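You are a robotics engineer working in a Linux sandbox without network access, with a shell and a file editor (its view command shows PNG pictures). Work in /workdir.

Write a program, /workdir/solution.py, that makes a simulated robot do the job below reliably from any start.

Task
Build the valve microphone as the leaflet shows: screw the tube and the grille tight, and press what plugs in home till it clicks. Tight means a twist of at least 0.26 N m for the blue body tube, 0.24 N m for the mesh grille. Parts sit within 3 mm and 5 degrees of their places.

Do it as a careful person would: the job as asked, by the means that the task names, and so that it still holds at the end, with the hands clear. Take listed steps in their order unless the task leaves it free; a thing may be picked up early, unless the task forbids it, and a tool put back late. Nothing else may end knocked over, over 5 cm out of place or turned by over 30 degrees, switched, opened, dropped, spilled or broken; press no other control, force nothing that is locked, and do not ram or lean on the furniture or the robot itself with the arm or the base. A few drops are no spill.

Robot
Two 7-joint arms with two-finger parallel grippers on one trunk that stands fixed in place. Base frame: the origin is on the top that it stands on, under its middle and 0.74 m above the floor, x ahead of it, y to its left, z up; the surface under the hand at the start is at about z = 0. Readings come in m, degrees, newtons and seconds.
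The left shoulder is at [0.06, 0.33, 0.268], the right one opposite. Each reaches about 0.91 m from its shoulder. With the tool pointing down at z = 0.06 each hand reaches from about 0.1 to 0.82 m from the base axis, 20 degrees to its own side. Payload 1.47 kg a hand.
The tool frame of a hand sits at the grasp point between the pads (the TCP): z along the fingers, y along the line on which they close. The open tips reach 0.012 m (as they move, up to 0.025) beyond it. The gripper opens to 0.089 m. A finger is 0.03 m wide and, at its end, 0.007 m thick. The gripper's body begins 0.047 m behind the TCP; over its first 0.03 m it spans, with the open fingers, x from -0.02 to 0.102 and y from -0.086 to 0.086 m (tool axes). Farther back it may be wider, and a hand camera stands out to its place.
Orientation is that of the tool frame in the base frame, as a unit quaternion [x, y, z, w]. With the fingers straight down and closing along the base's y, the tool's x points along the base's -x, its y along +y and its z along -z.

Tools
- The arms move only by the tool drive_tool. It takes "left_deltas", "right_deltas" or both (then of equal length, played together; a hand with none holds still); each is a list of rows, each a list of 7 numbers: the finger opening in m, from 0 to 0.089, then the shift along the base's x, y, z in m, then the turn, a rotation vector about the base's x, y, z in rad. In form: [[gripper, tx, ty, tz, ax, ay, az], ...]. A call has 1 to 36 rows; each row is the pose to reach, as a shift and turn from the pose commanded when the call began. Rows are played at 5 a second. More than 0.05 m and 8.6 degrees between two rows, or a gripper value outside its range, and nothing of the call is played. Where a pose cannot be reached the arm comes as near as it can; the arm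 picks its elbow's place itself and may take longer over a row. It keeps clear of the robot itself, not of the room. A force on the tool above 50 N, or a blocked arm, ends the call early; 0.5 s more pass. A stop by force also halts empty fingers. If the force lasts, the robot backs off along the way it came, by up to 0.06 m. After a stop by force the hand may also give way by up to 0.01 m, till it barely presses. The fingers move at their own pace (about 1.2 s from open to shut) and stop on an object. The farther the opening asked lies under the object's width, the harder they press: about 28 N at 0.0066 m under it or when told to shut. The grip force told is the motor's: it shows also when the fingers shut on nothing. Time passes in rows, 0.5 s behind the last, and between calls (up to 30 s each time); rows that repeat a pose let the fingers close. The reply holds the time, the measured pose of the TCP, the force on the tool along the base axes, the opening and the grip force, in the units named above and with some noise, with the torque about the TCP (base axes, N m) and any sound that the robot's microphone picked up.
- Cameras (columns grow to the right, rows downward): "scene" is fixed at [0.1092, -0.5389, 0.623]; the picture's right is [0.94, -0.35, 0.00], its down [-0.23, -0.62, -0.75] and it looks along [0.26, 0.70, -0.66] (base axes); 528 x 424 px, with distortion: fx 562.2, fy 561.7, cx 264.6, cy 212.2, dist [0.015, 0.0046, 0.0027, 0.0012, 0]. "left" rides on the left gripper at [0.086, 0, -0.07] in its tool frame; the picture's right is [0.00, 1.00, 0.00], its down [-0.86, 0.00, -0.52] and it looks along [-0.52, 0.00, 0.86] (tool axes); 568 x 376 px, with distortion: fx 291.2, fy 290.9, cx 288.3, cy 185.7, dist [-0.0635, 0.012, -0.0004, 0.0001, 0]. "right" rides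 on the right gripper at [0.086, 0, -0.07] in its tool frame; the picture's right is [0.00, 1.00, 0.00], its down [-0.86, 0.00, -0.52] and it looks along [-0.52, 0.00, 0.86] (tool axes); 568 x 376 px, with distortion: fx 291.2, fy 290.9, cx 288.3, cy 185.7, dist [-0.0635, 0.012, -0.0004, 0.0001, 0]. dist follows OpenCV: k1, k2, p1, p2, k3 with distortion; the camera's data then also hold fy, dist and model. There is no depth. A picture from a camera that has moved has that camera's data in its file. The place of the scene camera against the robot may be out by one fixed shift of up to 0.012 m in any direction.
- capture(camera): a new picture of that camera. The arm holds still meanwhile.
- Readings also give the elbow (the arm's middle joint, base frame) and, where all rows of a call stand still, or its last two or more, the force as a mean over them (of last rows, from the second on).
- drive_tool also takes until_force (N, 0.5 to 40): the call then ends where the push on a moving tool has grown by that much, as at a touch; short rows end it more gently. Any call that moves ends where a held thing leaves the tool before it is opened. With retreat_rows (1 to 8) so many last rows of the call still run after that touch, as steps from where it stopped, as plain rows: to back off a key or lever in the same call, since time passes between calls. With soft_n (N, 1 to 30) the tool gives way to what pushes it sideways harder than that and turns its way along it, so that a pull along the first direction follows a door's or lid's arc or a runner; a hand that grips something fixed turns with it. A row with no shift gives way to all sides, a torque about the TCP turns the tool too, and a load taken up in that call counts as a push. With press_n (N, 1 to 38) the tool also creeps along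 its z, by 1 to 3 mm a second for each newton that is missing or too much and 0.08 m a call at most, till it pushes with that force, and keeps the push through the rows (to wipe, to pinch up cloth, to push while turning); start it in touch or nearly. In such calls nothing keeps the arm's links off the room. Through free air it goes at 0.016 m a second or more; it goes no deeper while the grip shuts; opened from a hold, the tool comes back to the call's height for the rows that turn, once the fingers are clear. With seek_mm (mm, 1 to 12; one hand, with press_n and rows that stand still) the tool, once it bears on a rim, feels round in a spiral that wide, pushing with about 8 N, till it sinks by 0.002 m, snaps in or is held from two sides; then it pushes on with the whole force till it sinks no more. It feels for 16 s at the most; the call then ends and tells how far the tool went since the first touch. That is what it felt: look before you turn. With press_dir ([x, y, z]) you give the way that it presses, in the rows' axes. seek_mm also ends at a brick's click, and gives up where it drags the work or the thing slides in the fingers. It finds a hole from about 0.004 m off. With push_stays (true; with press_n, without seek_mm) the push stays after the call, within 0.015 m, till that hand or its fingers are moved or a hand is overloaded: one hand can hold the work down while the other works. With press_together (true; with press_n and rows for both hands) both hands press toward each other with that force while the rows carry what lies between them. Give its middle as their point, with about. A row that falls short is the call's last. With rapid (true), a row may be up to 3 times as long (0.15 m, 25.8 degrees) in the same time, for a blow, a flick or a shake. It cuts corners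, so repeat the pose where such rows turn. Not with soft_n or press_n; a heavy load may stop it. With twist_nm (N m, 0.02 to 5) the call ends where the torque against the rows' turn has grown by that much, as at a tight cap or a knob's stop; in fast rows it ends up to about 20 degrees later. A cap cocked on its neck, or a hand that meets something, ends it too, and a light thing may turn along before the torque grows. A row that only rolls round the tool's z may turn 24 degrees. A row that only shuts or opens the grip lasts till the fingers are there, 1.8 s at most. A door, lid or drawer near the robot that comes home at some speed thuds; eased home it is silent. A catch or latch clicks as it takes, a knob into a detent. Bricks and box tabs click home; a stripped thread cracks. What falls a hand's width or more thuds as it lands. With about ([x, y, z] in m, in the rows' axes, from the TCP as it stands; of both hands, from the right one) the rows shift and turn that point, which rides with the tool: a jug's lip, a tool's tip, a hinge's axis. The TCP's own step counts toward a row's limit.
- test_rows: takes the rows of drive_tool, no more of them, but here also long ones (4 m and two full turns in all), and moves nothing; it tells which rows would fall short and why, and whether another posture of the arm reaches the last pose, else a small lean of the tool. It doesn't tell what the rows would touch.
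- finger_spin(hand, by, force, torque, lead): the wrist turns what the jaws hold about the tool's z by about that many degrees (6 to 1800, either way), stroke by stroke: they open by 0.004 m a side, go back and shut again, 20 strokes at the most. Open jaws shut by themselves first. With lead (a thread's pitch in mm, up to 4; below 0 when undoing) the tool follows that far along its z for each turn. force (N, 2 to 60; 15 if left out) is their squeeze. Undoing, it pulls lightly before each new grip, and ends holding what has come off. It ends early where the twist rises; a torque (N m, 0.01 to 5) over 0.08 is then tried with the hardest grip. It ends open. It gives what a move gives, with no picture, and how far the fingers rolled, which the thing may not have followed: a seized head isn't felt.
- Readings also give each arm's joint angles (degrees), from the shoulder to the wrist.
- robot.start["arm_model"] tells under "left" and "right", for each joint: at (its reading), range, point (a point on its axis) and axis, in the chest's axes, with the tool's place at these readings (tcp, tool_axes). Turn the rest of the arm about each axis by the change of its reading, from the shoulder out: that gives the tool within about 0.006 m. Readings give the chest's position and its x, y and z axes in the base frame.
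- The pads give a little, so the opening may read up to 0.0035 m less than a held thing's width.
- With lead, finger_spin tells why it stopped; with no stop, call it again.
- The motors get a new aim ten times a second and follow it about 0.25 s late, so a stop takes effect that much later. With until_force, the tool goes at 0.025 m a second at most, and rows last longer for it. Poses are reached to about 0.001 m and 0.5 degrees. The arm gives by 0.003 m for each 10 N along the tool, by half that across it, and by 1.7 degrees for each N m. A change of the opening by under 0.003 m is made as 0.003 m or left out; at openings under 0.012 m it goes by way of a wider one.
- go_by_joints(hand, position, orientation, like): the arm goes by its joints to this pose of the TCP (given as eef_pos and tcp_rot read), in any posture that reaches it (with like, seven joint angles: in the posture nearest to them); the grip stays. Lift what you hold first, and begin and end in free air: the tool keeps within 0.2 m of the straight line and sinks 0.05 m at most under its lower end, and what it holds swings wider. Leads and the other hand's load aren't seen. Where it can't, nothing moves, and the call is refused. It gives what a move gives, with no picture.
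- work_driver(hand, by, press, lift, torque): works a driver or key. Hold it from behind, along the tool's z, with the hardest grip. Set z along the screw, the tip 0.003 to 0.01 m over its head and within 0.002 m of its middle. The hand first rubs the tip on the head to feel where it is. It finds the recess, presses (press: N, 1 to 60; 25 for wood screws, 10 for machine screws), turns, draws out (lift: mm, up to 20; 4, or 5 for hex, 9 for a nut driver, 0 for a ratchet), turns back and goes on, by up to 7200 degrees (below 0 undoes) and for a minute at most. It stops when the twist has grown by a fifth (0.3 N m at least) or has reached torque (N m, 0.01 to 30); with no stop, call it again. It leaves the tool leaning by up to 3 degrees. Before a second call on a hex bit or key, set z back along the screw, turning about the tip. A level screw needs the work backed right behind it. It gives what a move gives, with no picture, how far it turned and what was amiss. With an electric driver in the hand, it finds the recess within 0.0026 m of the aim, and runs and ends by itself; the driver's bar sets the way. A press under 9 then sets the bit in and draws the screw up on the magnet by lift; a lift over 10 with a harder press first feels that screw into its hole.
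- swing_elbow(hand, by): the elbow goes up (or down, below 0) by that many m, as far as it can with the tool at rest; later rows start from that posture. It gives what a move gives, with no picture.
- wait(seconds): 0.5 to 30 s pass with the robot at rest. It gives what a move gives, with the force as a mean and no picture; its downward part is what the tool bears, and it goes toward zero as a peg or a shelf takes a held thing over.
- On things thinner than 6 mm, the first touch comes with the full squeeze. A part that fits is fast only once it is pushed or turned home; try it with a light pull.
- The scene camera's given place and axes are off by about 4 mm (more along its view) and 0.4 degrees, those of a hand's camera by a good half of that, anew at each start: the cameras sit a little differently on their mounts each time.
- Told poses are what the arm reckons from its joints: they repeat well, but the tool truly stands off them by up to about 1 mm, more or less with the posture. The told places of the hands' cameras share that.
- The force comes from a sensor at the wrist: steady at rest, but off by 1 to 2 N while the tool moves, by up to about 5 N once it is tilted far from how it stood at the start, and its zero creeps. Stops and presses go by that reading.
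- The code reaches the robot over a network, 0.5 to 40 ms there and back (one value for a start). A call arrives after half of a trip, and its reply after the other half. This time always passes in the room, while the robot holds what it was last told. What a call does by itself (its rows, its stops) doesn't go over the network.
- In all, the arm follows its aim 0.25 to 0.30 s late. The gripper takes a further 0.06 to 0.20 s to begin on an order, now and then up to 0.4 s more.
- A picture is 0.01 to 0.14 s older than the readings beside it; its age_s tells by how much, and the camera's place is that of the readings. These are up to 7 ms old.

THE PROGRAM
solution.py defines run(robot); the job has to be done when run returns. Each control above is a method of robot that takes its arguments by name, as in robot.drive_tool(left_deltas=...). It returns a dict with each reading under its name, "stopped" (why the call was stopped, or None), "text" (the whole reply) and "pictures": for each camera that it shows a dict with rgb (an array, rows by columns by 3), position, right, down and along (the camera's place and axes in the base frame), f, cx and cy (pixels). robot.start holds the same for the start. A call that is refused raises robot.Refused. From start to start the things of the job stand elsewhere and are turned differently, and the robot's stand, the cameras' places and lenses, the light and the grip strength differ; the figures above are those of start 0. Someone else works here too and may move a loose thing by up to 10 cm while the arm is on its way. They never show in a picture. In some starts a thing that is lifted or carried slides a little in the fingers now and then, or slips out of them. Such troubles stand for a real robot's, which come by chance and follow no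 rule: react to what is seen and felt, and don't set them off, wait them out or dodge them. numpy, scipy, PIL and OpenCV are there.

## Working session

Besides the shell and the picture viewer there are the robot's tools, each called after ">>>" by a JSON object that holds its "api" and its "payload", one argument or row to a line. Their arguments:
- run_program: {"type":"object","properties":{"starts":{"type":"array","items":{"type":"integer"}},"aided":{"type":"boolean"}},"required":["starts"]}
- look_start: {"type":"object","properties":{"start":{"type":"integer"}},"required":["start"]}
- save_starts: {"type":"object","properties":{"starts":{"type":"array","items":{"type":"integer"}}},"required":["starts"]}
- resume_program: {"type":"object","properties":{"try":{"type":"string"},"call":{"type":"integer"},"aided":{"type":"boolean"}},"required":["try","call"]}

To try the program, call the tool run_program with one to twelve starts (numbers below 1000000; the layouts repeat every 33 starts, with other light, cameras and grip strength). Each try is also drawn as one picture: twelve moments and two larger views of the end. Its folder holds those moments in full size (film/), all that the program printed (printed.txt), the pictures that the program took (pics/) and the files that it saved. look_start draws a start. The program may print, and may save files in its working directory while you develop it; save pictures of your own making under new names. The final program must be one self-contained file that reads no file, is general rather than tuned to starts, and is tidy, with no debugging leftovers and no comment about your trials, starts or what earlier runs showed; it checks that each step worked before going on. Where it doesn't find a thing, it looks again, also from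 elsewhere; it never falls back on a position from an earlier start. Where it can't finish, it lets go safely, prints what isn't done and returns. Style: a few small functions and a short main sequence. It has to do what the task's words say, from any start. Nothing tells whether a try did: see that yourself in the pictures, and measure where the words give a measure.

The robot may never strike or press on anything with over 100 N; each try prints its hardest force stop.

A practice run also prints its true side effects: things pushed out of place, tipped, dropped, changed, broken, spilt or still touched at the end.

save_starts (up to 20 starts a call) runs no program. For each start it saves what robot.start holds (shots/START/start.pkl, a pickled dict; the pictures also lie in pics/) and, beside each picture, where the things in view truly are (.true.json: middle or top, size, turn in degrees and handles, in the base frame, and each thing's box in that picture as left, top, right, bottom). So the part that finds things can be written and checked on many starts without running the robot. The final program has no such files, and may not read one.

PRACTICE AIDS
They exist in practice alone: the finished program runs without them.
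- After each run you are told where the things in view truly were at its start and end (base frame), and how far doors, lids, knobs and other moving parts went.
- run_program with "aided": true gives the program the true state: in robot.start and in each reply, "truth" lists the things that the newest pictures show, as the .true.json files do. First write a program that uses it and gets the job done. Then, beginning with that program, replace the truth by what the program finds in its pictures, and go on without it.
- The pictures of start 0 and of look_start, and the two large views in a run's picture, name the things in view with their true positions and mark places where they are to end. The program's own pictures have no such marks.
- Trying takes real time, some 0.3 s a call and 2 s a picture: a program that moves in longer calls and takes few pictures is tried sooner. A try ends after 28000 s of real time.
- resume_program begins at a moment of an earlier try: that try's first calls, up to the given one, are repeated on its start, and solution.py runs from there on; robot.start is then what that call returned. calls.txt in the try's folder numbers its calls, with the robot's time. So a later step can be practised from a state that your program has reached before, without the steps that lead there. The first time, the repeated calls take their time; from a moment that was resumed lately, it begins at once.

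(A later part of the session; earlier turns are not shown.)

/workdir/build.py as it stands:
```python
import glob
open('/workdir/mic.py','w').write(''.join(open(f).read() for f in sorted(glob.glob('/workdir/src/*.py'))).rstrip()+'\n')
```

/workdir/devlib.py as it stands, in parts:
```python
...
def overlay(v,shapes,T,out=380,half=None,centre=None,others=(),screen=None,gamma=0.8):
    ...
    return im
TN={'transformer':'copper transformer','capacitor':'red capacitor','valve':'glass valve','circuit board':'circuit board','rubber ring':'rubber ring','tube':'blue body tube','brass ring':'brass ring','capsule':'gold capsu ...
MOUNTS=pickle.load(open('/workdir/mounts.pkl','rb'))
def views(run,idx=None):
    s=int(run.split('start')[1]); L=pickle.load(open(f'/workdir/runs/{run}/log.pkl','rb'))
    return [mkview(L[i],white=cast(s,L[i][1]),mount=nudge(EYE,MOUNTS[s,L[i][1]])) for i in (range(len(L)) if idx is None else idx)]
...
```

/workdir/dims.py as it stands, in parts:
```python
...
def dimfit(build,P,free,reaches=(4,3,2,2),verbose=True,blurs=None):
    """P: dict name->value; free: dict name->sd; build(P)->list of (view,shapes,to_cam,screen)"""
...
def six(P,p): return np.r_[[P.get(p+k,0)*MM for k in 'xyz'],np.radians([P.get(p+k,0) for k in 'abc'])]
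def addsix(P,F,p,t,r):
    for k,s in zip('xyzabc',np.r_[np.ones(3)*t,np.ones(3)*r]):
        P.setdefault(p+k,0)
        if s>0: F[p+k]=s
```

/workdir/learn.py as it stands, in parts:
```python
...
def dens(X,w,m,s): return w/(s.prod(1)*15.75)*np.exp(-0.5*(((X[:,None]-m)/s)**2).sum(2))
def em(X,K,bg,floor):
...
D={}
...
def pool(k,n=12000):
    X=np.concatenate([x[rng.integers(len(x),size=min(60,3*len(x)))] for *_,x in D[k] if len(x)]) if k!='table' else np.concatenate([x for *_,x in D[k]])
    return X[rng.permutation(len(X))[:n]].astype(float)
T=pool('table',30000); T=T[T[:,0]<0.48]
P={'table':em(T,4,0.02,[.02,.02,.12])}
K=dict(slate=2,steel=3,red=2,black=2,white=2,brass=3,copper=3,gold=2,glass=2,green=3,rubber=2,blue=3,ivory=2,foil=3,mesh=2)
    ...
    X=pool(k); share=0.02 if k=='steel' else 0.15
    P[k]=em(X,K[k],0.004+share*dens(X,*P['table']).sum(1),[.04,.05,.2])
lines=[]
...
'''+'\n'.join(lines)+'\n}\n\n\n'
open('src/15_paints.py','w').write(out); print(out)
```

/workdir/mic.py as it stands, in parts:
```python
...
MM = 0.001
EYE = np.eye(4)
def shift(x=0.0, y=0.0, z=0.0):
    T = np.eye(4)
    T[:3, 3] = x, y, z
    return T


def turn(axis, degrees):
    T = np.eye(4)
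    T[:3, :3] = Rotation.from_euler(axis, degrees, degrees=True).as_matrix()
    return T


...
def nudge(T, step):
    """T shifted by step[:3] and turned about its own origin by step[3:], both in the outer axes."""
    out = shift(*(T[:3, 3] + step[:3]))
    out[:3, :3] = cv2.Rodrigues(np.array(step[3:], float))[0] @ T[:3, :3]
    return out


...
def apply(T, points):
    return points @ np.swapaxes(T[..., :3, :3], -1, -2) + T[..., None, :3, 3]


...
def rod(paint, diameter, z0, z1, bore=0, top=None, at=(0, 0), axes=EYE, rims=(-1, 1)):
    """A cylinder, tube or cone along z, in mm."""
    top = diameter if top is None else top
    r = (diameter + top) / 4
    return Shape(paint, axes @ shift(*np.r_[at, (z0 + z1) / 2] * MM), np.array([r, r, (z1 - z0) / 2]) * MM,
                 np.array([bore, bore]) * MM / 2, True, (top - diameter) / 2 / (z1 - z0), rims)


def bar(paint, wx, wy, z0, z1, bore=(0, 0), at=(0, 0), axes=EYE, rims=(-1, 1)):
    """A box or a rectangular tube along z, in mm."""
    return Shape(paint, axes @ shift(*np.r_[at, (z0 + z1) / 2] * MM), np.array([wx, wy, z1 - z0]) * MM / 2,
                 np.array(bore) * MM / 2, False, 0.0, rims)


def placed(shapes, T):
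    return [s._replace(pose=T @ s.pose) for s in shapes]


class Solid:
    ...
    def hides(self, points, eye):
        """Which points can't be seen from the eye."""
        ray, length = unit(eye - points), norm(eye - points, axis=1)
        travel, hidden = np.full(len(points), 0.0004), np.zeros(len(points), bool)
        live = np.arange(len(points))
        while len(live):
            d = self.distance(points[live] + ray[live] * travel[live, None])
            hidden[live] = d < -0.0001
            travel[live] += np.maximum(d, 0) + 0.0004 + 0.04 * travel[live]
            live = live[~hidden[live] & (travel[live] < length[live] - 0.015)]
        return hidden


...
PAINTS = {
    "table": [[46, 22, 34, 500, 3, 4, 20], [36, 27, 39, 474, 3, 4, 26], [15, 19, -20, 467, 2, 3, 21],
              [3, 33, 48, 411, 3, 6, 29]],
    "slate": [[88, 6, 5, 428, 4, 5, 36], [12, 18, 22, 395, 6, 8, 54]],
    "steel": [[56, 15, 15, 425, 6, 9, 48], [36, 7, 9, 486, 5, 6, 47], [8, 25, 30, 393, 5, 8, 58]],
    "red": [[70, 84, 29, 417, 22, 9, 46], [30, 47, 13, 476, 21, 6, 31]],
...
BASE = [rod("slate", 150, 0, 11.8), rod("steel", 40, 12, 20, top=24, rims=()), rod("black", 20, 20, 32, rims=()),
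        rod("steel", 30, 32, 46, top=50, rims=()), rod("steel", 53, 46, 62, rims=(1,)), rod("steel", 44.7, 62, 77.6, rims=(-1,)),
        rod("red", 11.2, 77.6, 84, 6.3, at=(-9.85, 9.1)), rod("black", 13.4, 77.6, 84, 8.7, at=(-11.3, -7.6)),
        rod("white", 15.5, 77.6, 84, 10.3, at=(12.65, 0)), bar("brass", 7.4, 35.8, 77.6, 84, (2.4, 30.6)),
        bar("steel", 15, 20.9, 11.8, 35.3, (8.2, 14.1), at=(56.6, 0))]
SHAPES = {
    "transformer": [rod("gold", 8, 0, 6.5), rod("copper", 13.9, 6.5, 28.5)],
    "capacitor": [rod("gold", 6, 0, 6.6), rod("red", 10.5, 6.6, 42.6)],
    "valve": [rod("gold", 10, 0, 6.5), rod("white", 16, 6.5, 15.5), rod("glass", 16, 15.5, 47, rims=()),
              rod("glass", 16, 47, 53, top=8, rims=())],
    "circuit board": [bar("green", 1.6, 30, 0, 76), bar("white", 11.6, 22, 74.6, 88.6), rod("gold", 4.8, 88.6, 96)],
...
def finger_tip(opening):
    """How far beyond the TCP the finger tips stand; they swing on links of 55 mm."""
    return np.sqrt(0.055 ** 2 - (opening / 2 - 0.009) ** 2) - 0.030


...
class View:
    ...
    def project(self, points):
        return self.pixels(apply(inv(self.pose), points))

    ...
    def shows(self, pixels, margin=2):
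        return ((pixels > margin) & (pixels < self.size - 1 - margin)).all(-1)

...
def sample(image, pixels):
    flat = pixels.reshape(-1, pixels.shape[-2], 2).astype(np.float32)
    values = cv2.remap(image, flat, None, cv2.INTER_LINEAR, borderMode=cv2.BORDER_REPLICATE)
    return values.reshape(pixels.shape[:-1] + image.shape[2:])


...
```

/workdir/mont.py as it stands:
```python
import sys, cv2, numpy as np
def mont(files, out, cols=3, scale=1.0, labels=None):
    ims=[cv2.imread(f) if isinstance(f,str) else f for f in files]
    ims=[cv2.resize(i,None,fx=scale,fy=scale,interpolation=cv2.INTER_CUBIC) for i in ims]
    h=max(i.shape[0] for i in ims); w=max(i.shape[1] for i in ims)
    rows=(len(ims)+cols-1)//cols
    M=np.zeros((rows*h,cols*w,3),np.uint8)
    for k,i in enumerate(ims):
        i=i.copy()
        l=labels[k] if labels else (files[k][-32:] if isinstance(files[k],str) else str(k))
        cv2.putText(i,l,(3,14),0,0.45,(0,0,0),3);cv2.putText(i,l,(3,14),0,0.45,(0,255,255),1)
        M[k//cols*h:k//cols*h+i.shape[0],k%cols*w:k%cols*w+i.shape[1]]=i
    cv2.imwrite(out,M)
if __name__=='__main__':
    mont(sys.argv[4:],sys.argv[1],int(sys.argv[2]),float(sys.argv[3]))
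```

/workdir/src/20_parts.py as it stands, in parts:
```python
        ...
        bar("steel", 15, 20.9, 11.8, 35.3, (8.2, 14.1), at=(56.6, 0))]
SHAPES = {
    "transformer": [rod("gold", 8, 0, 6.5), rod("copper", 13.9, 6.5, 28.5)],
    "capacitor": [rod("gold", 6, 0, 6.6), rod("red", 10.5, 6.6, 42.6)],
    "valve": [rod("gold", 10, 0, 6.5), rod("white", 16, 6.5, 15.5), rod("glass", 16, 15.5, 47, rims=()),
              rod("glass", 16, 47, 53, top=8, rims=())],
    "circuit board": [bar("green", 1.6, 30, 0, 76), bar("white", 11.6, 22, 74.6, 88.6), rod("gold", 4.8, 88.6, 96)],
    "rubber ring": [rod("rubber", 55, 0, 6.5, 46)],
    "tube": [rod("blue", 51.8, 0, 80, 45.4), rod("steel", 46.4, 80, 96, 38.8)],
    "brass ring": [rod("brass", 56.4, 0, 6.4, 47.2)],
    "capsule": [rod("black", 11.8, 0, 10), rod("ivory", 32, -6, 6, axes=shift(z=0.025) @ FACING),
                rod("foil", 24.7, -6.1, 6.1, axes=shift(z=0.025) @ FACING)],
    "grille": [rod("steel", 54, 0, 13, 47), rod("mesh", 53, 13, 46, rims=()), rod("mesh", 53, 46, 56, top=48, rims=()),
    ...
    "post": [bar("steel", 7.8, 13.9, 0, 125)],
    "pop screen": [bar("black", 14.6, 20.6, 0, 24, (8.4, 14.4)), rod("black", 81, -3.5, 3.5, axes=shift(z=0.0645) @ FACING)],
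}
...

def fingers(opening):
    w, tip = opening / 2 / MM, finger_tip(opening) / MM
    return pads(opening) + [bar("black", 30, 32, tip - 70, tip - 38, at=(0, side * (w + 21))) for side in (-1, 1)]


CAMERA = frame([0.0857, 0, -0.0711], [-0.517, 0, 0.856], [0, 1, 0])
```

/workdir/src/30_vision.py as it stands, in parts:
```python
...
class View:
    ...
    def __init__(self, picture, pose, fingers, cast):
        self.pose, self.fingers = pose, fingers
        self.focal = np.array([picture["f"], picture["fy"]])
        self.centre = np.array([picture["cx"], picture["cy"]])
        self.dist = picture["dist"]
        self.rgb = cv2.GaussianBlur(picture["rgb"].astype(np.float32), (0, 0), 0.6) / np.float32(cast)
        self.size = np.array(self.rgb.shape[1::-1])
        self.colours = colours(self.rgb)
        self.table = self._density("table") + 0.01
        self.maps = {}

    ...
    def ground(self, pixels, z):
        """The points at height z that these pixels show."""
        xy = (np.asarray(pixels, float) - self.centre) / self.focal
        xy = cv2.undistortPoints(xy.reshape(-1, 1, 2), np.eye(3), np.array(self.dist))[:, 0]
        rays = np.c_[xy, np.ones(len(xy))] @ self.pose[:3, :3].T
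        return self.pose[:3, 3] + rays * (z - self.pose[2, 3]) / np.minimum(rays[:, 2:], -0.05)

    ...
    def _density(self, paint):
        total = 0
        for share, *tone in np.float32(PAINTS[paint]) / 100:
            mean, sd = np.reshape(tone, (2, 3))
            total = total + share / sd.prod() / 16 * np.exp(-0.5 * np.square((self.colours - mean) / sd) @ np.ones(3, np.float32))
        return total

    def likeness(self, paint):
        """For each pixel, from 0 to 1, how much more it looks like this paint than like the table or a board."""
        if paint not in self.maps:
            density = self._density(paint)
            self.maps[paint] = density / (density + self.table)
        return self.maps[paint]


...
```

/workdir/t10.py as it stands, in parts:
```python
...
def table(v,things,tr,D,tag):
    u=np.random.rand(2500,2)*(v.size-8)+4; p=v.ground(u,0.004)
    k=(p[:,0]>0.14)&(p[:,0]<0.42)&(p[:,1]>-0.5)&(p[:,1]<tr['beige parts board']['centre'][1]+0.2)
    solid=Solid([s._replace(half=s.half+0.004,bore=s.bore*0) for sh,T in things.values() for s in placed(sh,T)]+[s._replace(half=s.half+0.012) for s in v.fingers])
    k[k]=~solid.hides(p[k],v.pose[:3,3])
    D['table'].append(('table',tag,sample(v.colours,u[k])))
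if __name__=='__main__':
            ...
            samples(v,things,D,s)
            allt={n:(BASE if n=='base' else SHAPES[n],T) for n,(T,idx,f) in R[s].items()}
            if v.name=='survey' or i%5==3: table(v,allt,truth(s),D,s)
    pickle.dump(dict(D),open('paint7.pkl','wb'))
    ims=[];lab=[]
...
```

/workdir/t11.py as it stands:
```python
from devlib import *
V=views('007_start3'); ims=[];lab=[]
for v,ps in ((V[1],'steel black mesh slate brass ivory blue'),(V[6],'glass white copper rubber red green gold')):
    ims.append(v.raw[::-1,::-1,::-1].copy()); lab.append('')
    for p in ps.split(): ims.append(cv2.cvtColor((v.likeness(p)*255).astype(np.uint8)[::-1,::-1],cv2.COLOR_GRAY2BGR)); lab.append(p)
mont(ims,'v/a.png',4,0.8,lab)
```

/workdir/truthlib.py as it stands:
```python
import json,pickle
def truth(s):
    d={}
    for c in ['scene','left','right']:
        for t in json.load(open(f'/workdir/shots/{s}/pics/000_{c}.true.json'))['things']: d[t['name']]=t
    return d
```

View /workdir/v/a.png

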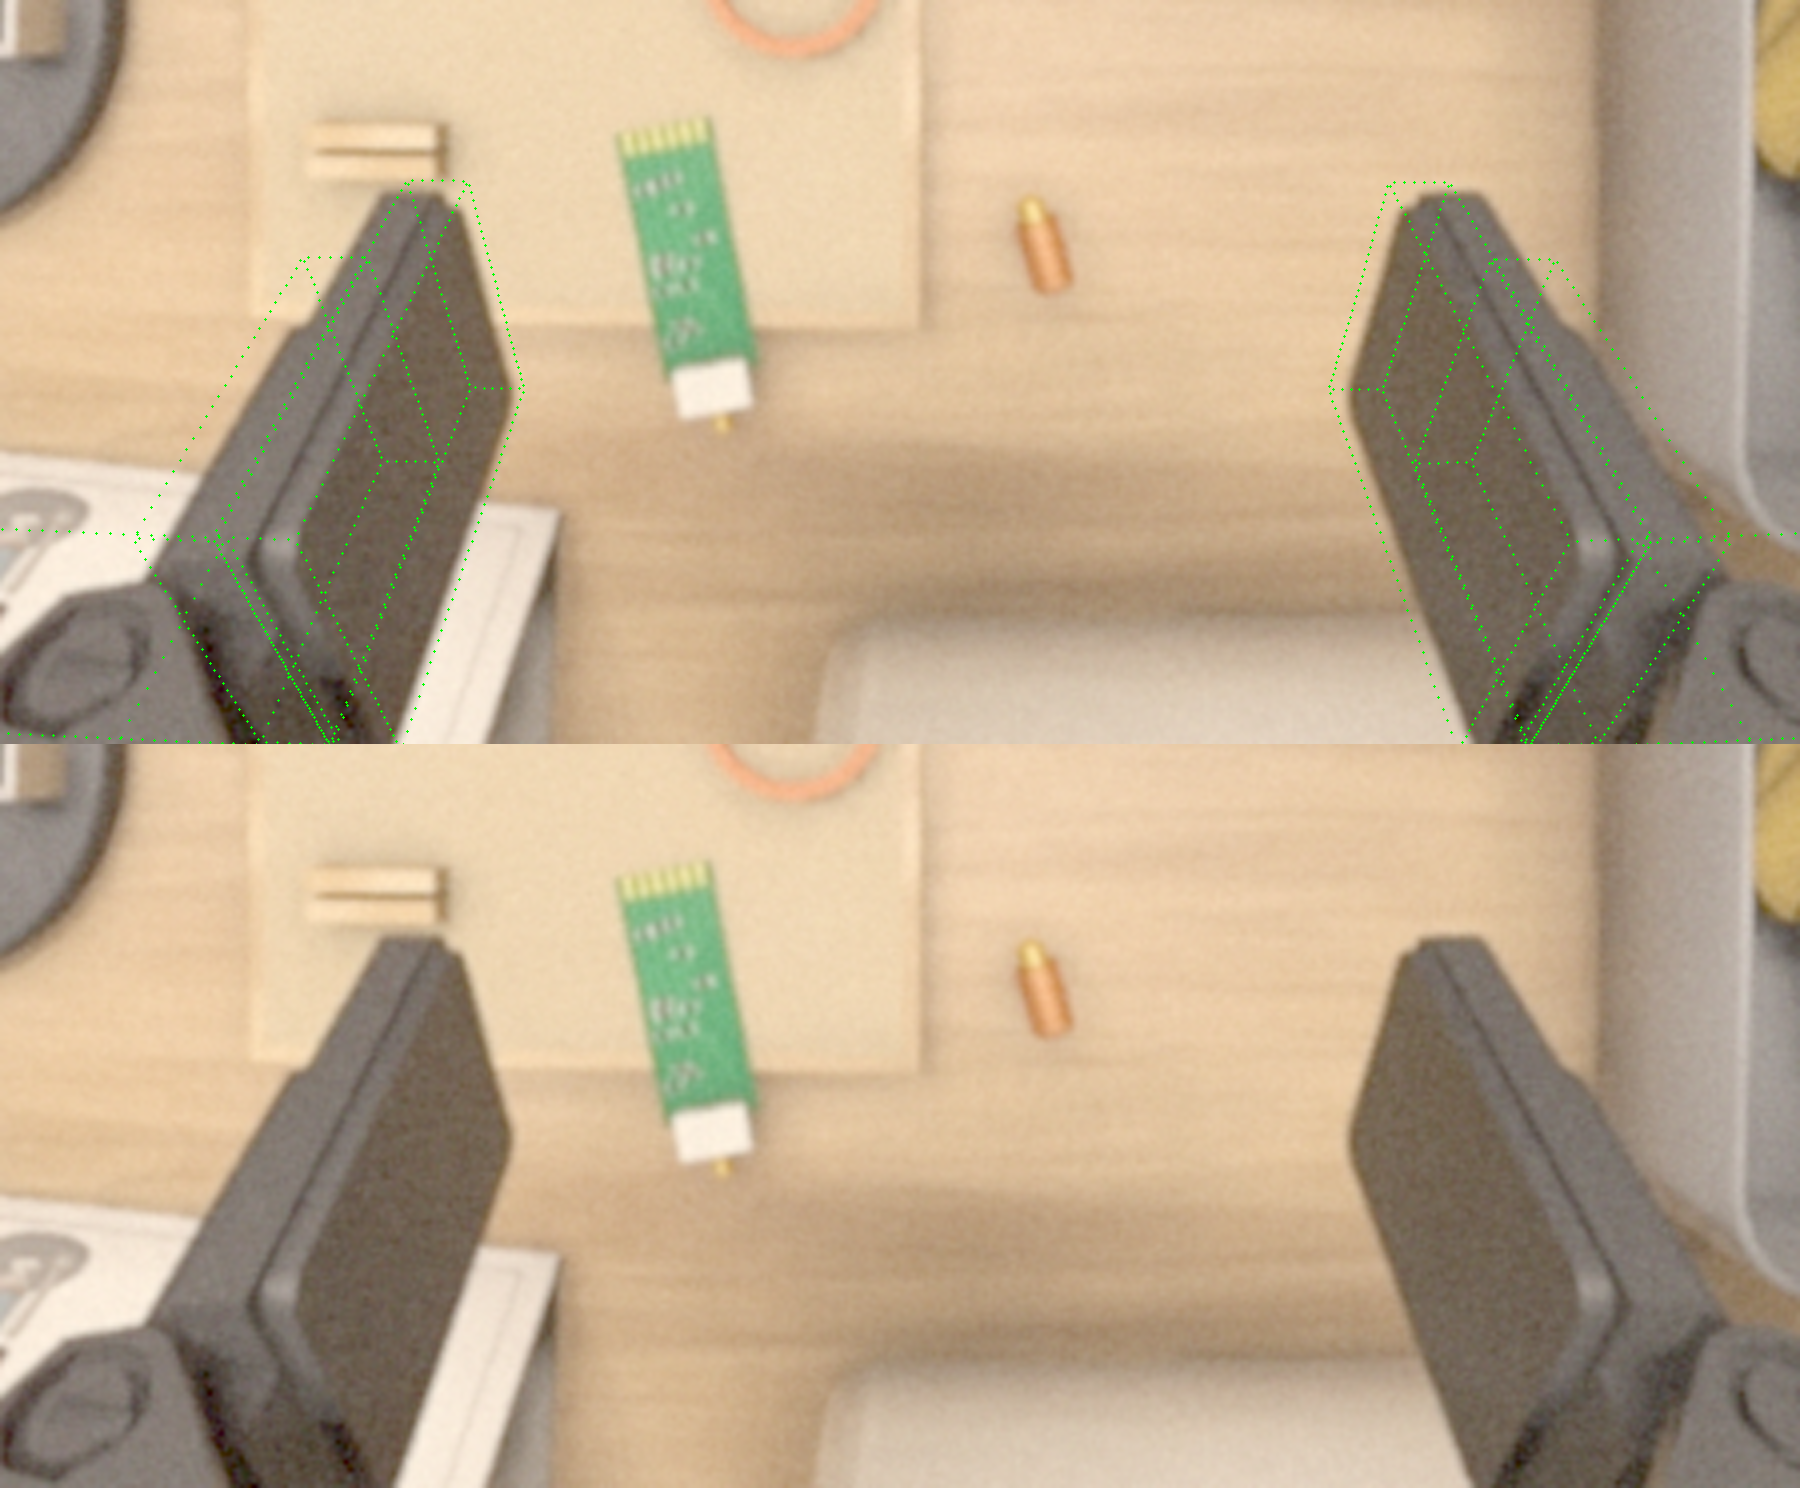

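```bash
cd /workdir && python3 - <<'E'
s=open('src/10_geometry.py').read()
s=s.replace("travel[live] += np.maximum(d, 0) + 0.0004 + 0.04 * travel[live]","travel[live] += np.maximum(d, 0) + 0.0004 + 0.03 * np.minimum(travel, length - travel)[live]")
open('src/10_geometry.py','w').write(s)
E
python3 build.py; cat > t3.py <<'E'
from dims import *
import mic
mic.PAINTS['any']=[[100000,0,0,400,100,100,100]]
def padsP(P,o):
    w, tip = o/2/MM+P['w'], finger_tip(o)/MM
    return [s for side in (-1, 1) for s in (bar("any", P['pw'], 2.7, tip - 39, tip+P['pt'], at=(P['x'], side * (w + 1.35)),rims=(1,)),
            bar("any", P['bw'], P['by'], tip - 40, tip+P['bt'], at=(P['x'], side * (w + 2.7+P['by']/2)),rims=(1,)))]
def screen(P,v):
    w, tip = v.opening/2/MM+P['w'], finger_tip(v.opening)/MM
    return placed([s for side in (-1,1) for s in (bar("any", 34, 10, tip - 40, tip-14, at=(P['x'], side * (w + 3+5))),bar("black", 34, 34, tip - 70, tip - 36, at=(0, side * (w + 20))))],v.tool)
VV=[v for s in range(11) for v in views(f'007_start{s}',[2,7])]
P=dict(w=0.65,pw=30,x=0,pt=-1.8,bw=30,by=4,bt=-1)
def build(P): return [(v,padsP(P,v.opening),inv(v.pose@nudge(EYE,six(P,f'_{i}')))@v.tool,screen(P,v)) for i,v in enumerate(VV)]
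F={k:1 for k in P}; F['pw']=F['bw']=0.3
P=dimfit(build,P,F,(4,3))
for i in range(len(VV)): addsix(P,F,f'_{i}',0.5,0)
P=dimfit(build,P,F,(3,2,2))
print(np.std([six(P,f'_{i}')*1000 for i in range(22)],0))
ims=[]
for v,sh,tc,sc in build(P)[:2]: ims+=[overlay(v,sh[k:k+2],v.pose@tc,screen=sc,gamma=0.5,out=450) for k in (0,2)]
mont(ims,'v/a.png',4,1)
E
python3 t3.py
```

```text
rms 0.468 found 0.309 w=1.31(0.15) pw=29.54(0.12) x=-1.12(0.29) pt=-0.64(0.28) bw=30.14(0.14) by=4.96(0.05) bt=-0.58(0.28)
rms 0.243 found 0.65 w=0.25(0.19) pw=29.29(0.14) x=0.81(0.36) pt=-2.41(0.35) bw=29.50(0.15) by=4.78(0.04) bt=-2.42(0.34)
[0.35 0.23 0.44 0.   0.   0.  ]
```

View /workdir/v/a.png

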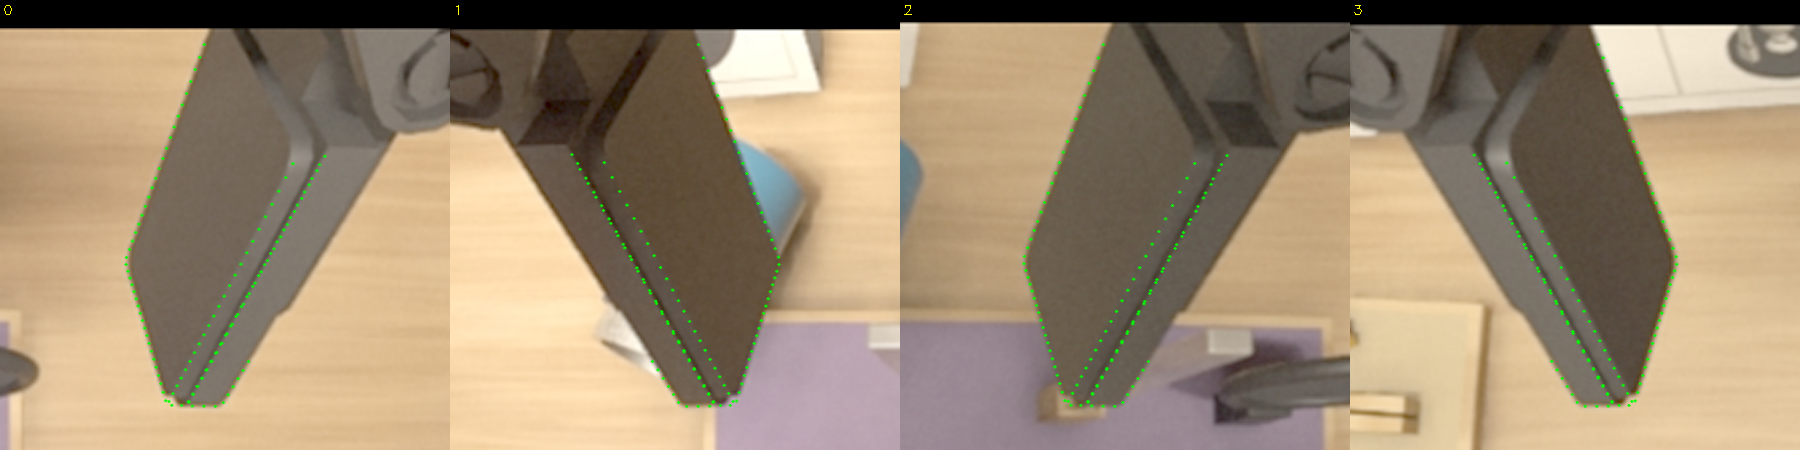

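```bash
cd /workdir && python3 - <<'E'
s=open('src/20_parts.py').read()
a=s.index('def pads'); b=s.index('CAMERA =')
s=s[:a]+'''def fingers(opening):
    """The two finger tips, then the thicker parts behind them."""
    w, tip = opening / 2 / MM, finger_tip(opening) / MM
    slabs = ((29.4, 0.7, 8.2, 40, 1.7), (33, 3, 13, 40, 14), (34, 3, 37, 70, 36))
    return [bar("black", wide, outer - inner, tip - back, tip - front, at=(0, side * (w + (inner + outer) / 2)), rims=(1,))
            for wide, inner, outer, back, front in slabs for side in (-1, 1)]


'''+s[b:]
open('src/20_parts.py','w').write(s)
E
python3 build.py; cat > t13.py <<'E'
from devlib import *
from truthlib import truth
ims=[];lab=[]
for name,z in (('beige parts board',0.009),('purple parts board',0.009)):
  for s in (0,1,4,7):
    t=truth(s)[name]; T=shift(*t['centre'][:2],z)@turn('z',t['yaw']+90)
    V=[v for v in views(f'007_start{s}') if v.name=='survey']; v=min(V,key=lambda v:norm(v.pose[:2,3]-T[:2,3]))
    g=np.arange(-225,225)*0.0006; X,Y=np.meshgrid(-g,-g,indexing='ij'); P=apply(T,np.dstack([X,Y,0*X]))
    im=sample(v.raw,v.project(P))[...,::-1].copy()
    for k in range(-12,13,2):
        c=int(225-k*10/.6); cv2.line(im,(c,0),(c,8),(0,0,255)); cv2.line(im,(0,c),(8,c),(0,0,255)); cv2.putText(im,str(k*10),(c-10,445),0,.3,(0,0,255)); cv2.putText(im,str(k*10),(10,c+3),0,.3,(0,0,255))
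    ims.append(im); lab.append(f'{s} cam at {(apply(inv(T),v.pose[None,:3,3])[0]*1000).round()}')
mont(ims,'v/a.png',4,1,lab)
for n in ('beige parts board','purple parts board'):
    A=np.array([truth(s)[n]['centre'][:2]+[truth(s)[n]['yaw']] for s in range(33)]); print(n,A.min(0),A.max(0))
for s in range(0,33,3):
    t=truth(s); b=t['purple parts board']; B=shift(*b['centre'][:2],0)@turn('z',b['yaw']+90)
    print(s,[(apply(inv(B),np.array([t[n]['centre']]))[0]*1000).round().tolist() for n in('metal post','pop screen')],t['metal post']['yaw']-b['yaw'])
E
python3 t13.py
```

```text
Traceback (most recent call last):
  File "/workdir/t13.py", line 15, in <module>
    A=np.array([truth(s)[n]['centre'][:2]+[truth(s)[n]['yaw']] for s in range(33)]); print(n,A.min(0),A.max(0))
                ~~~~~~~~^^^
KeyError: 'beige parts board'
```

View /workdir/v/a.png

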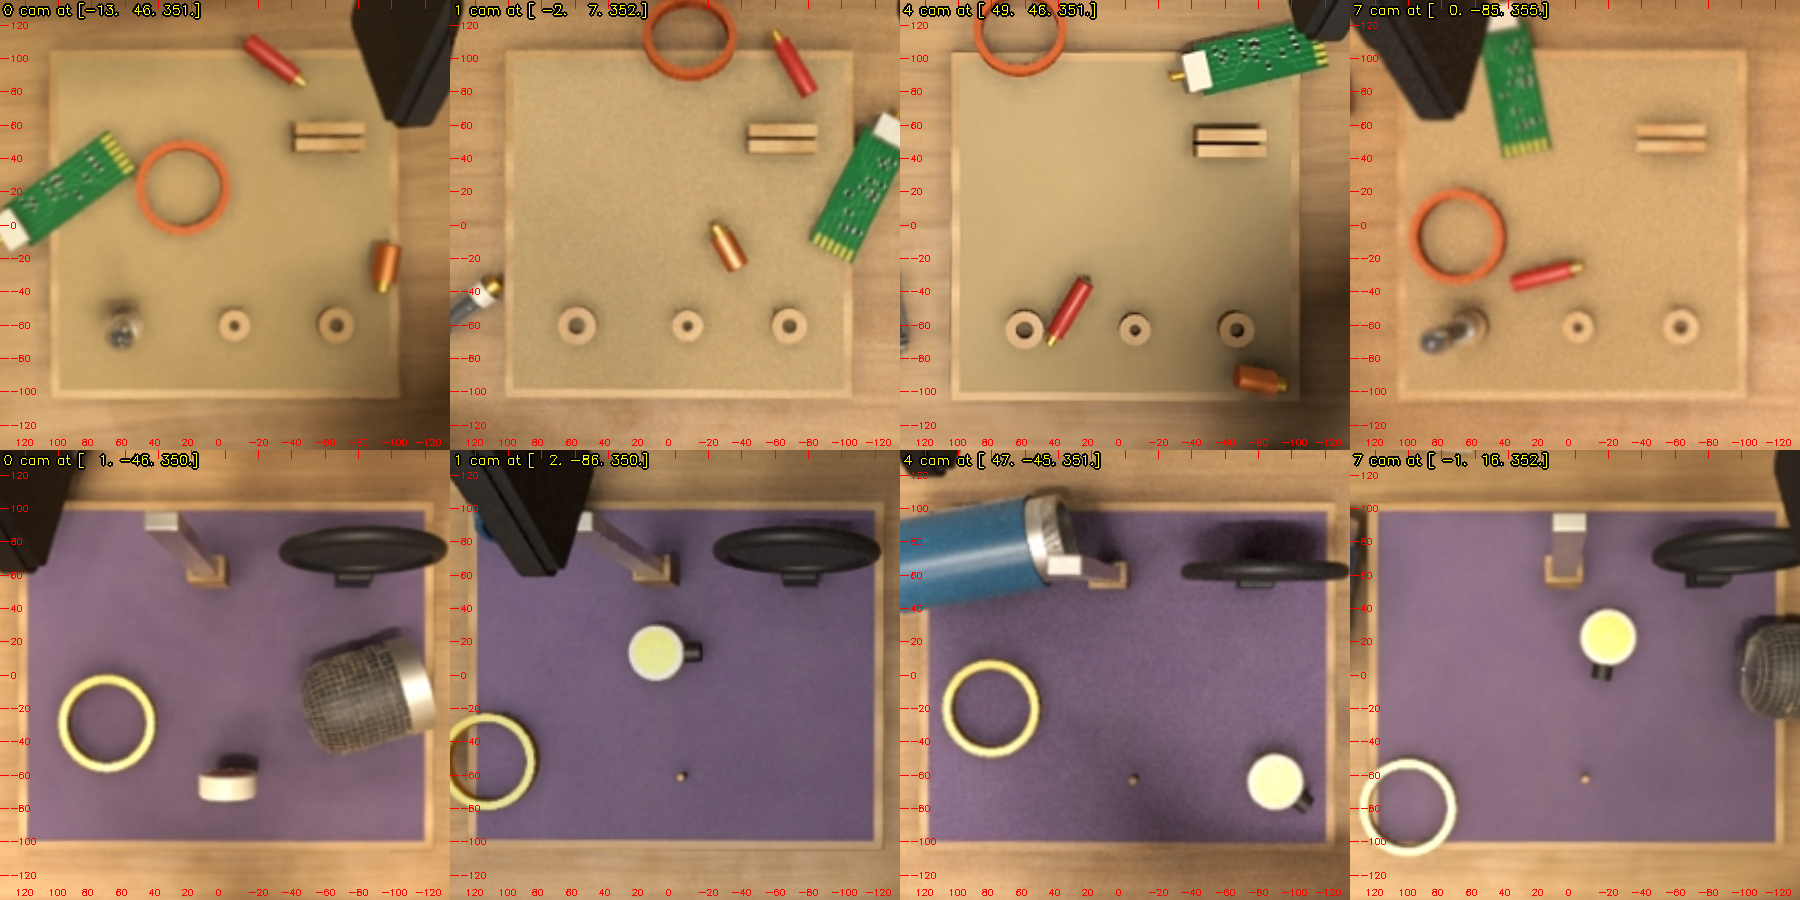

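```bash
cd /workdir && cat > t14.py <<'E'
from dims import *
from truthlib import truth
import mic
mic.PAINTS['any']=[[100000,0,0,400,100,100,100]]
R=pickle.load(open('poses7.pkl','rb'))
def beige(P): return [bar('any',P['X'],P['Y'],0,P['h']),bar('any',P['fx'],P['fy'],P['h']-1,P['h']+.3,rims=(1,))]+[rod('any',P['d%d'%k],9,P['t'],b,at=(P['x'],P['y%d'%k])) for k,b in enumerate((10.4,6.4,8.4))]+[bar('any',P['sw'],P['sl'],9,P['st'],at=(P['sx'],P['sy']))]
def purple(P): return [bar('any',P['X'],P['Y'],0,P['h']),bar('any',P['fx'],P['fy'],P['h']-1,P['h']+.3,rims=(1,)),bar('any',P['sw'],P['sl'],9,P['st'],at=(P['sx'],P['sy'])),rod('any',4.8,9,16,at=(-60,-5))]
ims=[]
for name,model,P in (('beige parts board',beige,dict(X=210,Y=210,h=8.5,fx=200,fy=200,t=15.5,x=-60,d0=22,d1=18,d2=20,y0=57,y1=-8,y2=-68,sw=18,sl=42,st=21,sx=50,sy=-60)),('purple parts board',purple,dict(X=210,Y=250,h=8.5,fx=200,fy=240,sw=14,sl=20,st=33,sx=60,sy=8))):
    sets=[]
    for s in (0,1,2,3,5,7,8):
        t=truth(s)[name]; T=shift(*t['centre'][:2],0)@turn('z',t['yaw']+90)
        V=[v for v in views(f'007_start{s}') if v.shows(v.project(T[None,:3,3]),50)[0]]
        sets.append((T,V,[x for n,(U,*_) in R[s].items() for x in placed(BASE if n=='base' else SHAPES[n],U)]))
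    F={k:1.5 for k in P}
    for i in range(len(sets)): addsix(P,F,f'_{i}',[.5,.5,0],[0,0,.4])
    def build(P):
        sh=model(P); return [(v,sh,inv(v.pose)@T@nudge(EYE,six(P,f'_{i}')),v.fingers+o) for i,(T,V,o) in enumerate(sets) for v in V]
    P=dimfit(build,P,F,(3,2,2))
    ims+=[overlay(v,sh,v.pose@tc,out=450,screen=o) for v,sh,tc,o in build(P)[:4]]
mont(ims,'v/a.png',4,1)
for n in ('beige parts board','purple parts board'):
    A=np.array([truth(s)[n]['centre'][:2]+[truth(s)[n]['yaw']] for s in range(33) if n in truth(s)]); print(n,A.min(0),A.max(0))
E
time python3 t14.py
```

```text
rms 0.419 found 0.277 X=210.25(0.19) Y=208.41(0.16) h=7.30(0.12) fx=209.72(0.20) fy=208.72(0.21) t=11.26(0.11) x=-60.31(0.09) d0=21.40(0.22) d1=16.50(0.21) d2=18.06(0.19) y0=59.84(0.15) y1=-6.49(0.14) y2=-66.53(0.13) sw=15.38(0.15) sl=38.86(0.27) st=19.94(0.23) sx=50.60(0.10) sy=-59.72(0.15)
rms 0.355 found 0.4 X=209.14(0.23) Y=248.40(0.19) h=9.47(0.12) fx=198.22(0.15) fy=237.84(0.16) sw=14.62(0.19) sl=20.78(0.27) st=33.39(0.29) sx=59.99(0.11) sy=7.87(0.15)
beige parts board [  0.26   0.09 -94.  ] [  0.33   0.43 -86.  ]
purple parts board [  0.26  -0.41 -94.  ] [  0.34  -0.06 -84.  ]
real	0m7.723s
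user	0m8.230s
sys	0m0.303s
```

View /workdir/v/a.png

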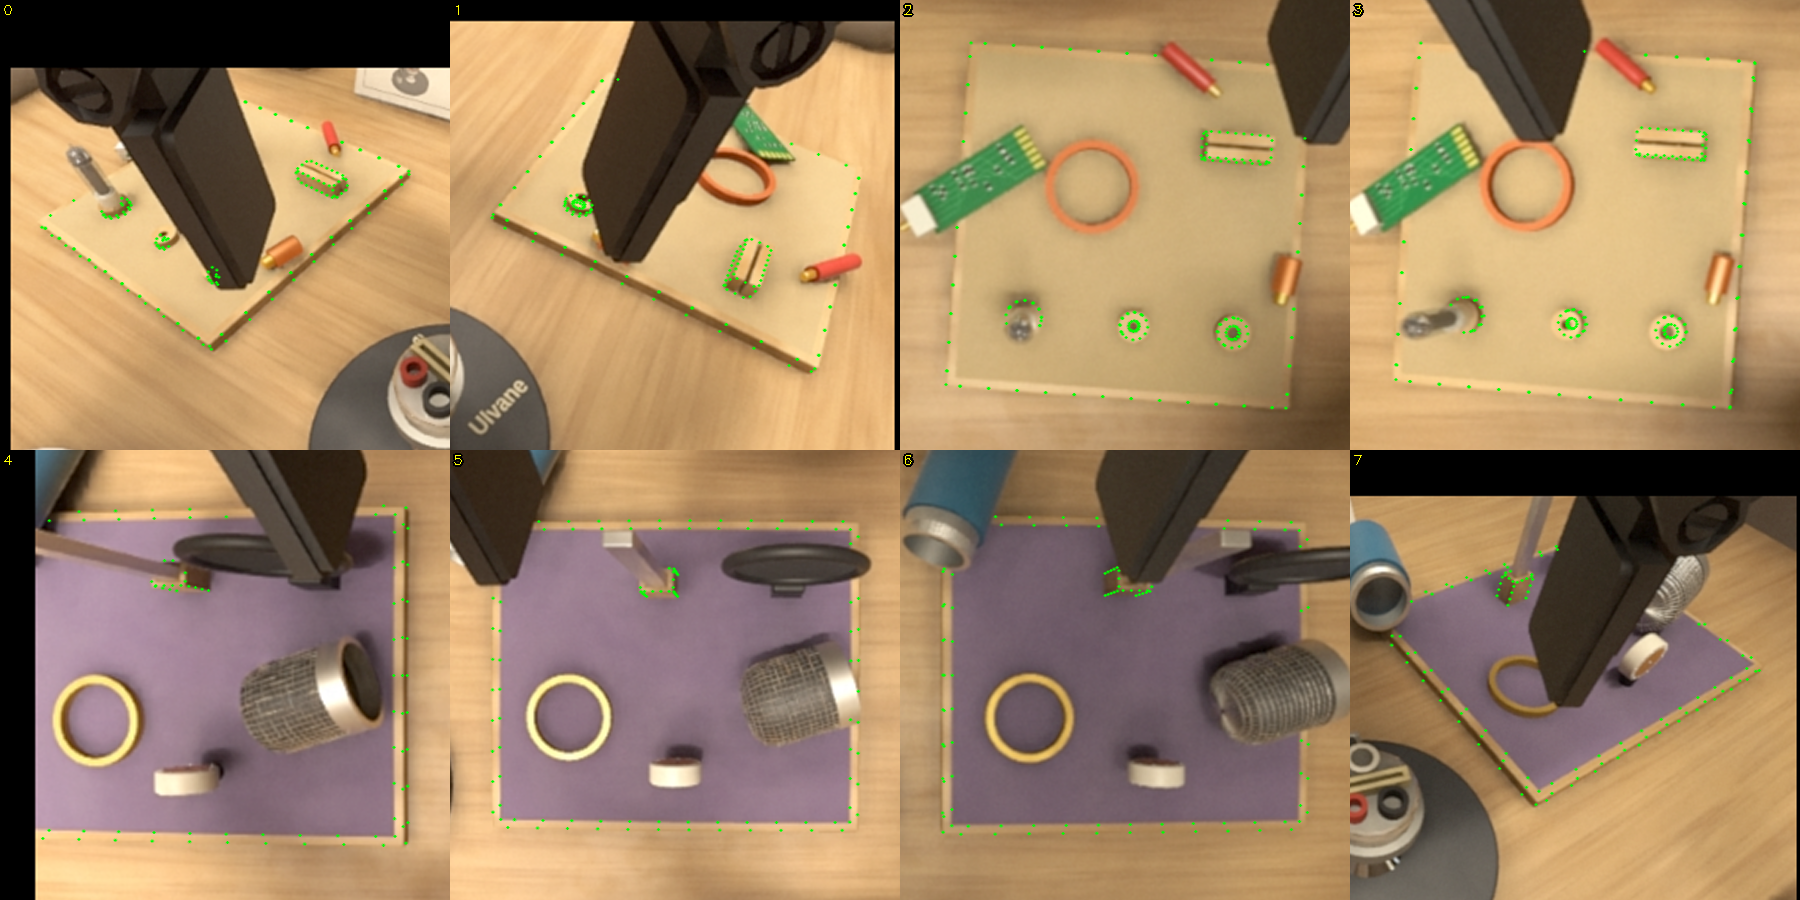

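```bash
cd /workdir && python3 - <<'E'
s=open('src/20_parts.py').read()
a=s.index('BASE = '); b=s.index('SHAPES = {\n')
s=s[:a]+'''SHAPES = {
    "beige board": [bar("beige", 210, 210, 0, 9), bar("wood", 16, 40, 9, 21, at=(50, -60))]
    + [rod("wood", bore + 11, 9, 15, bore, at=(-60, y)) for bore, y in ((10.4, 60), (6.4, -7), (8.4, -67))],
    "purple board": [bar("wood", 210, 250, 0, 8.5), bar("purple", 198, 238, 8, 9, rims=(1,)),
                     bar("wood", 14.6, 20.8, 9, 33, (8.4, 14.4), at=(60, 8)), rod("wood", 4.8, 9, 16, at=(-60, -5))],
    "base": [rod("slate", 150, 0, 11.8), rod("steel", 40, 12, 20, top=24, rims=()), rod("black", 20, 20, 32, rims=()),
             rod("steel", 30, 32, 46, top=50, rims=()), rod("steel", 53, 46, 62, rims=(1,)),
             rod("steel", 44.7, 62, 77.6, rims=(-1,)), rod("red", 11.2, 77.6, 84, 6.3, at=(-9.85, 9.1)),
             rod("black", 13.4, 77.6, 84, 8.7, at=(-11.3, -7.6)), rod("white", 15.5, 77.6, 84, 10.3, at=(12.65, 0)),
             bar("brass", 7.4, 35.8, 77.6, 84, (2.4, 30.6)), bar("steel", 15, 20.9, 11.8, 35.3, (8.2, 14.1), at=(56.6, 0))],
'''+s[b+len('SHAPES = {\n'):]
open('src/20_parts.py','w').write(s)
s=open('src/30_vision.py').read()
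s=s.replace('''        self.table = self._density("table") + 0.01
''','''        self.grounds = {paint: self._density(paint) for paint in ("wood", "beige", "purple")}
''').replace('''            self.maps[paint] = density / (density + self.table)
''','''            self.maps[paint] = density / (density + 0.01 + sum(d for p, d in self.grounds.items() if p != paint))
''')
open('src/30_vision.py','w').write(s)
s=open('src/15_paints.py').read().replace('"table"','"wood"').replace('    "slate"','    "beige": [[100,20,40,490,3,3,20]], "purple": [[100,19,-20,467,3,3,20]],\n    "slate"')
open('src/15_paints.py','w').write(s)
s=open('devlib.py').read()+"\nBASE=SHAPES['base']; TN.update({'beige board':'beige parts board','purple board':'purple parts board'})\n"
open('devlib.py','w').write(s)
s=open('t10.py').read()
s=s.replace("    D['table'].append(('table',tag,sample(v.colours,u[k])))","""    for g in ('beige','purple'):
        t=tr[g+' parts board']; q=abs(apply(inv(shift(*t['centre'][:2],0)@turn('z',t['yaw']+90)),v.ground(u,0.009)))[:,:2]-[0.105,0.105 if g=='beige' else 0.125]
        on=k&(q.max(1)<-0.009); k&=q.max(1)>0.006
        if on.any(): D[g].append((g,tag,sample(v.colours,u[on])))
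    if k.any(): D['wood'].append(('wood',tag,sample(v.colours,u[k])))""").replace("(p[:,1]>-0.5)","(p[:,1]>-0.45)").replace("if v.name=='survey' or i%5==3: table","table").replace("            allt={n:(BASE if n=='base' else SHAPES[n],T) for n,(T,idx,f) in R[s].items()}","""            allt={n:(BASE if n=='base' else SHAPES[n],T) for n,(T,idx,f) in R[s].items()}
            for g in ('beige','purple'):
                t=truth(s)[g+' parts board']; allt[g]=(SHAPES[g+' board'][1 if g=='beige' else 2:],shift(*t['centre'][:2],0)@turn('z',t['yaw']+90))""")
s=s.replace("    mont(ims,'v/a.png',4,1,lab)","")
open('t10.py','w').write(s)
s=open('learn.py').read()
s=s.replace("if k!='table' else","if k not in('wood','beige','purple') else")
s=s.replace("""T=pool('table',30000); T=T[T[:,0]<0.48]
P={'table':em(T,4,0.02,[.02,.02,.12])}""","""P={}
for k,n in (('wood',3),('beige',2),('purple',2)):
    T=pool(k,20000); P[k]=em(T[T[:,0]<0.48],n,0.02,[.015,.015,.12])
table=lambda X:sum(dens(X,*P[g]).sum(1) for g in('wood','beige','purple'))/2""").replace("dens(X,*P['table']).sum(1)","table(X)")
open('learn.py','w').write(s)
E
python3 build.py && python3 t10.py && python3 learn.py && python3 build.py && sed -i "s/'steel black mesh slate brass ivory blue'/'steel foil mesh purple brass beige blue'/; s/'glass white copper rubber red green gold'/'glass beige copper rubber red green gold'/; s/007_start3/007_start7/" t11.py && python3 t11.py
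```

```text
# ---------------------------------------------------------------- colours

WOOD = [0.26, 0.39, 4.8]
# Each paint is a mixture of tones: share, mean colour and its spread, all in hundredths.
PAINTS = {
    "wood": [[53, 27, 38, 477, 2, 3, 25], [40, 23, 32, 501, 2, 3, 19], [6, 32, 45, 430, 2, 3, 32]],
    "beige": [[91, 18, 35, 502, 2, 2, 19], [9, 21, 38, 458, 2, 2, 24]],
    "purple": [[97, 19, -20, 468, 2, 2, 20], [3, 21, -17, 422, 3, 3, 31]],
    "slate": [[88, 6, 5, 428, 4, 5, 36], [12, 18, 22, 397, 6, 8, 52]],
    "steel": [[63, 14, 14, 428, 6, 8, 47], [27, 6, 9, 501, 5, 6, 39], [9, 24, 29, 404, 6, 8, 52]],
    "red": [[69, 84, 29, 415, 22, 9, 47], [31, 47, 13, 476, 22, 6, 32]],
    "black": [[57, 10, 8, 411, 5, 8, 48], [43, 19, 5, 357, 6, 18, 43]],
    "white": [[66, 6, 11, 522, 5, 6, 29], [34, 15, 25, 444, 6, 8, 35]],
    "brass": [[49, 10, 27, 498, 5, 11, 36], [43, 23, 52, 456, 7, 19, 44], [8, 39, 76, 421, 7, 29, 29]],
    "copper": [[43, 55, 64, 449, 6, 7, 30], [39, 66, 81, 422, 5, 9, 25], [18, 40, 48, 466, 6, 7, 43]],
    "gold": [[51, 23, 63, 489, 7, 15, 27], [49, 36, 87, 433, 7, 23, 36]],
    "glass": [[61, 18, 27, 455, 4, 6, 32], [39, 10, 14, 463, 5, 6, 28]],
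    "green": [[49, -82, 60, 427, 19, 7, 27], [26, -38, 40, 455, 13, 9, 27], [24, -5, 41, 488, 11, 25, 39]],
    "rubber": [[84, 58, 52, 463, 9, 8, 29], [16, 81, 85, 396, 8, 13, 38]],
    "blue": [[55, -46, -19, 441, 9, 5, 26], [32, -12, -9, 429, 12, 9, 40], [13, 13, 16, 407, 7, 10, 42]],
    "ivory": [[62, 9, 13, 511, 5, 8, 32], [38, 18, 4, 433, 6, 11, 36]],
    "foil": [[43, 28, 95, 461, 5, 14, 34], [41, 7, 56, 527, 7, 20, 19], [16, 28, 31, 424, 10, 18, 40]],
    "mesh": [[71, 13, 12, 436, 5, 7, 32], [29, 22, 29, 414, 4, 7, 32]],
}
```

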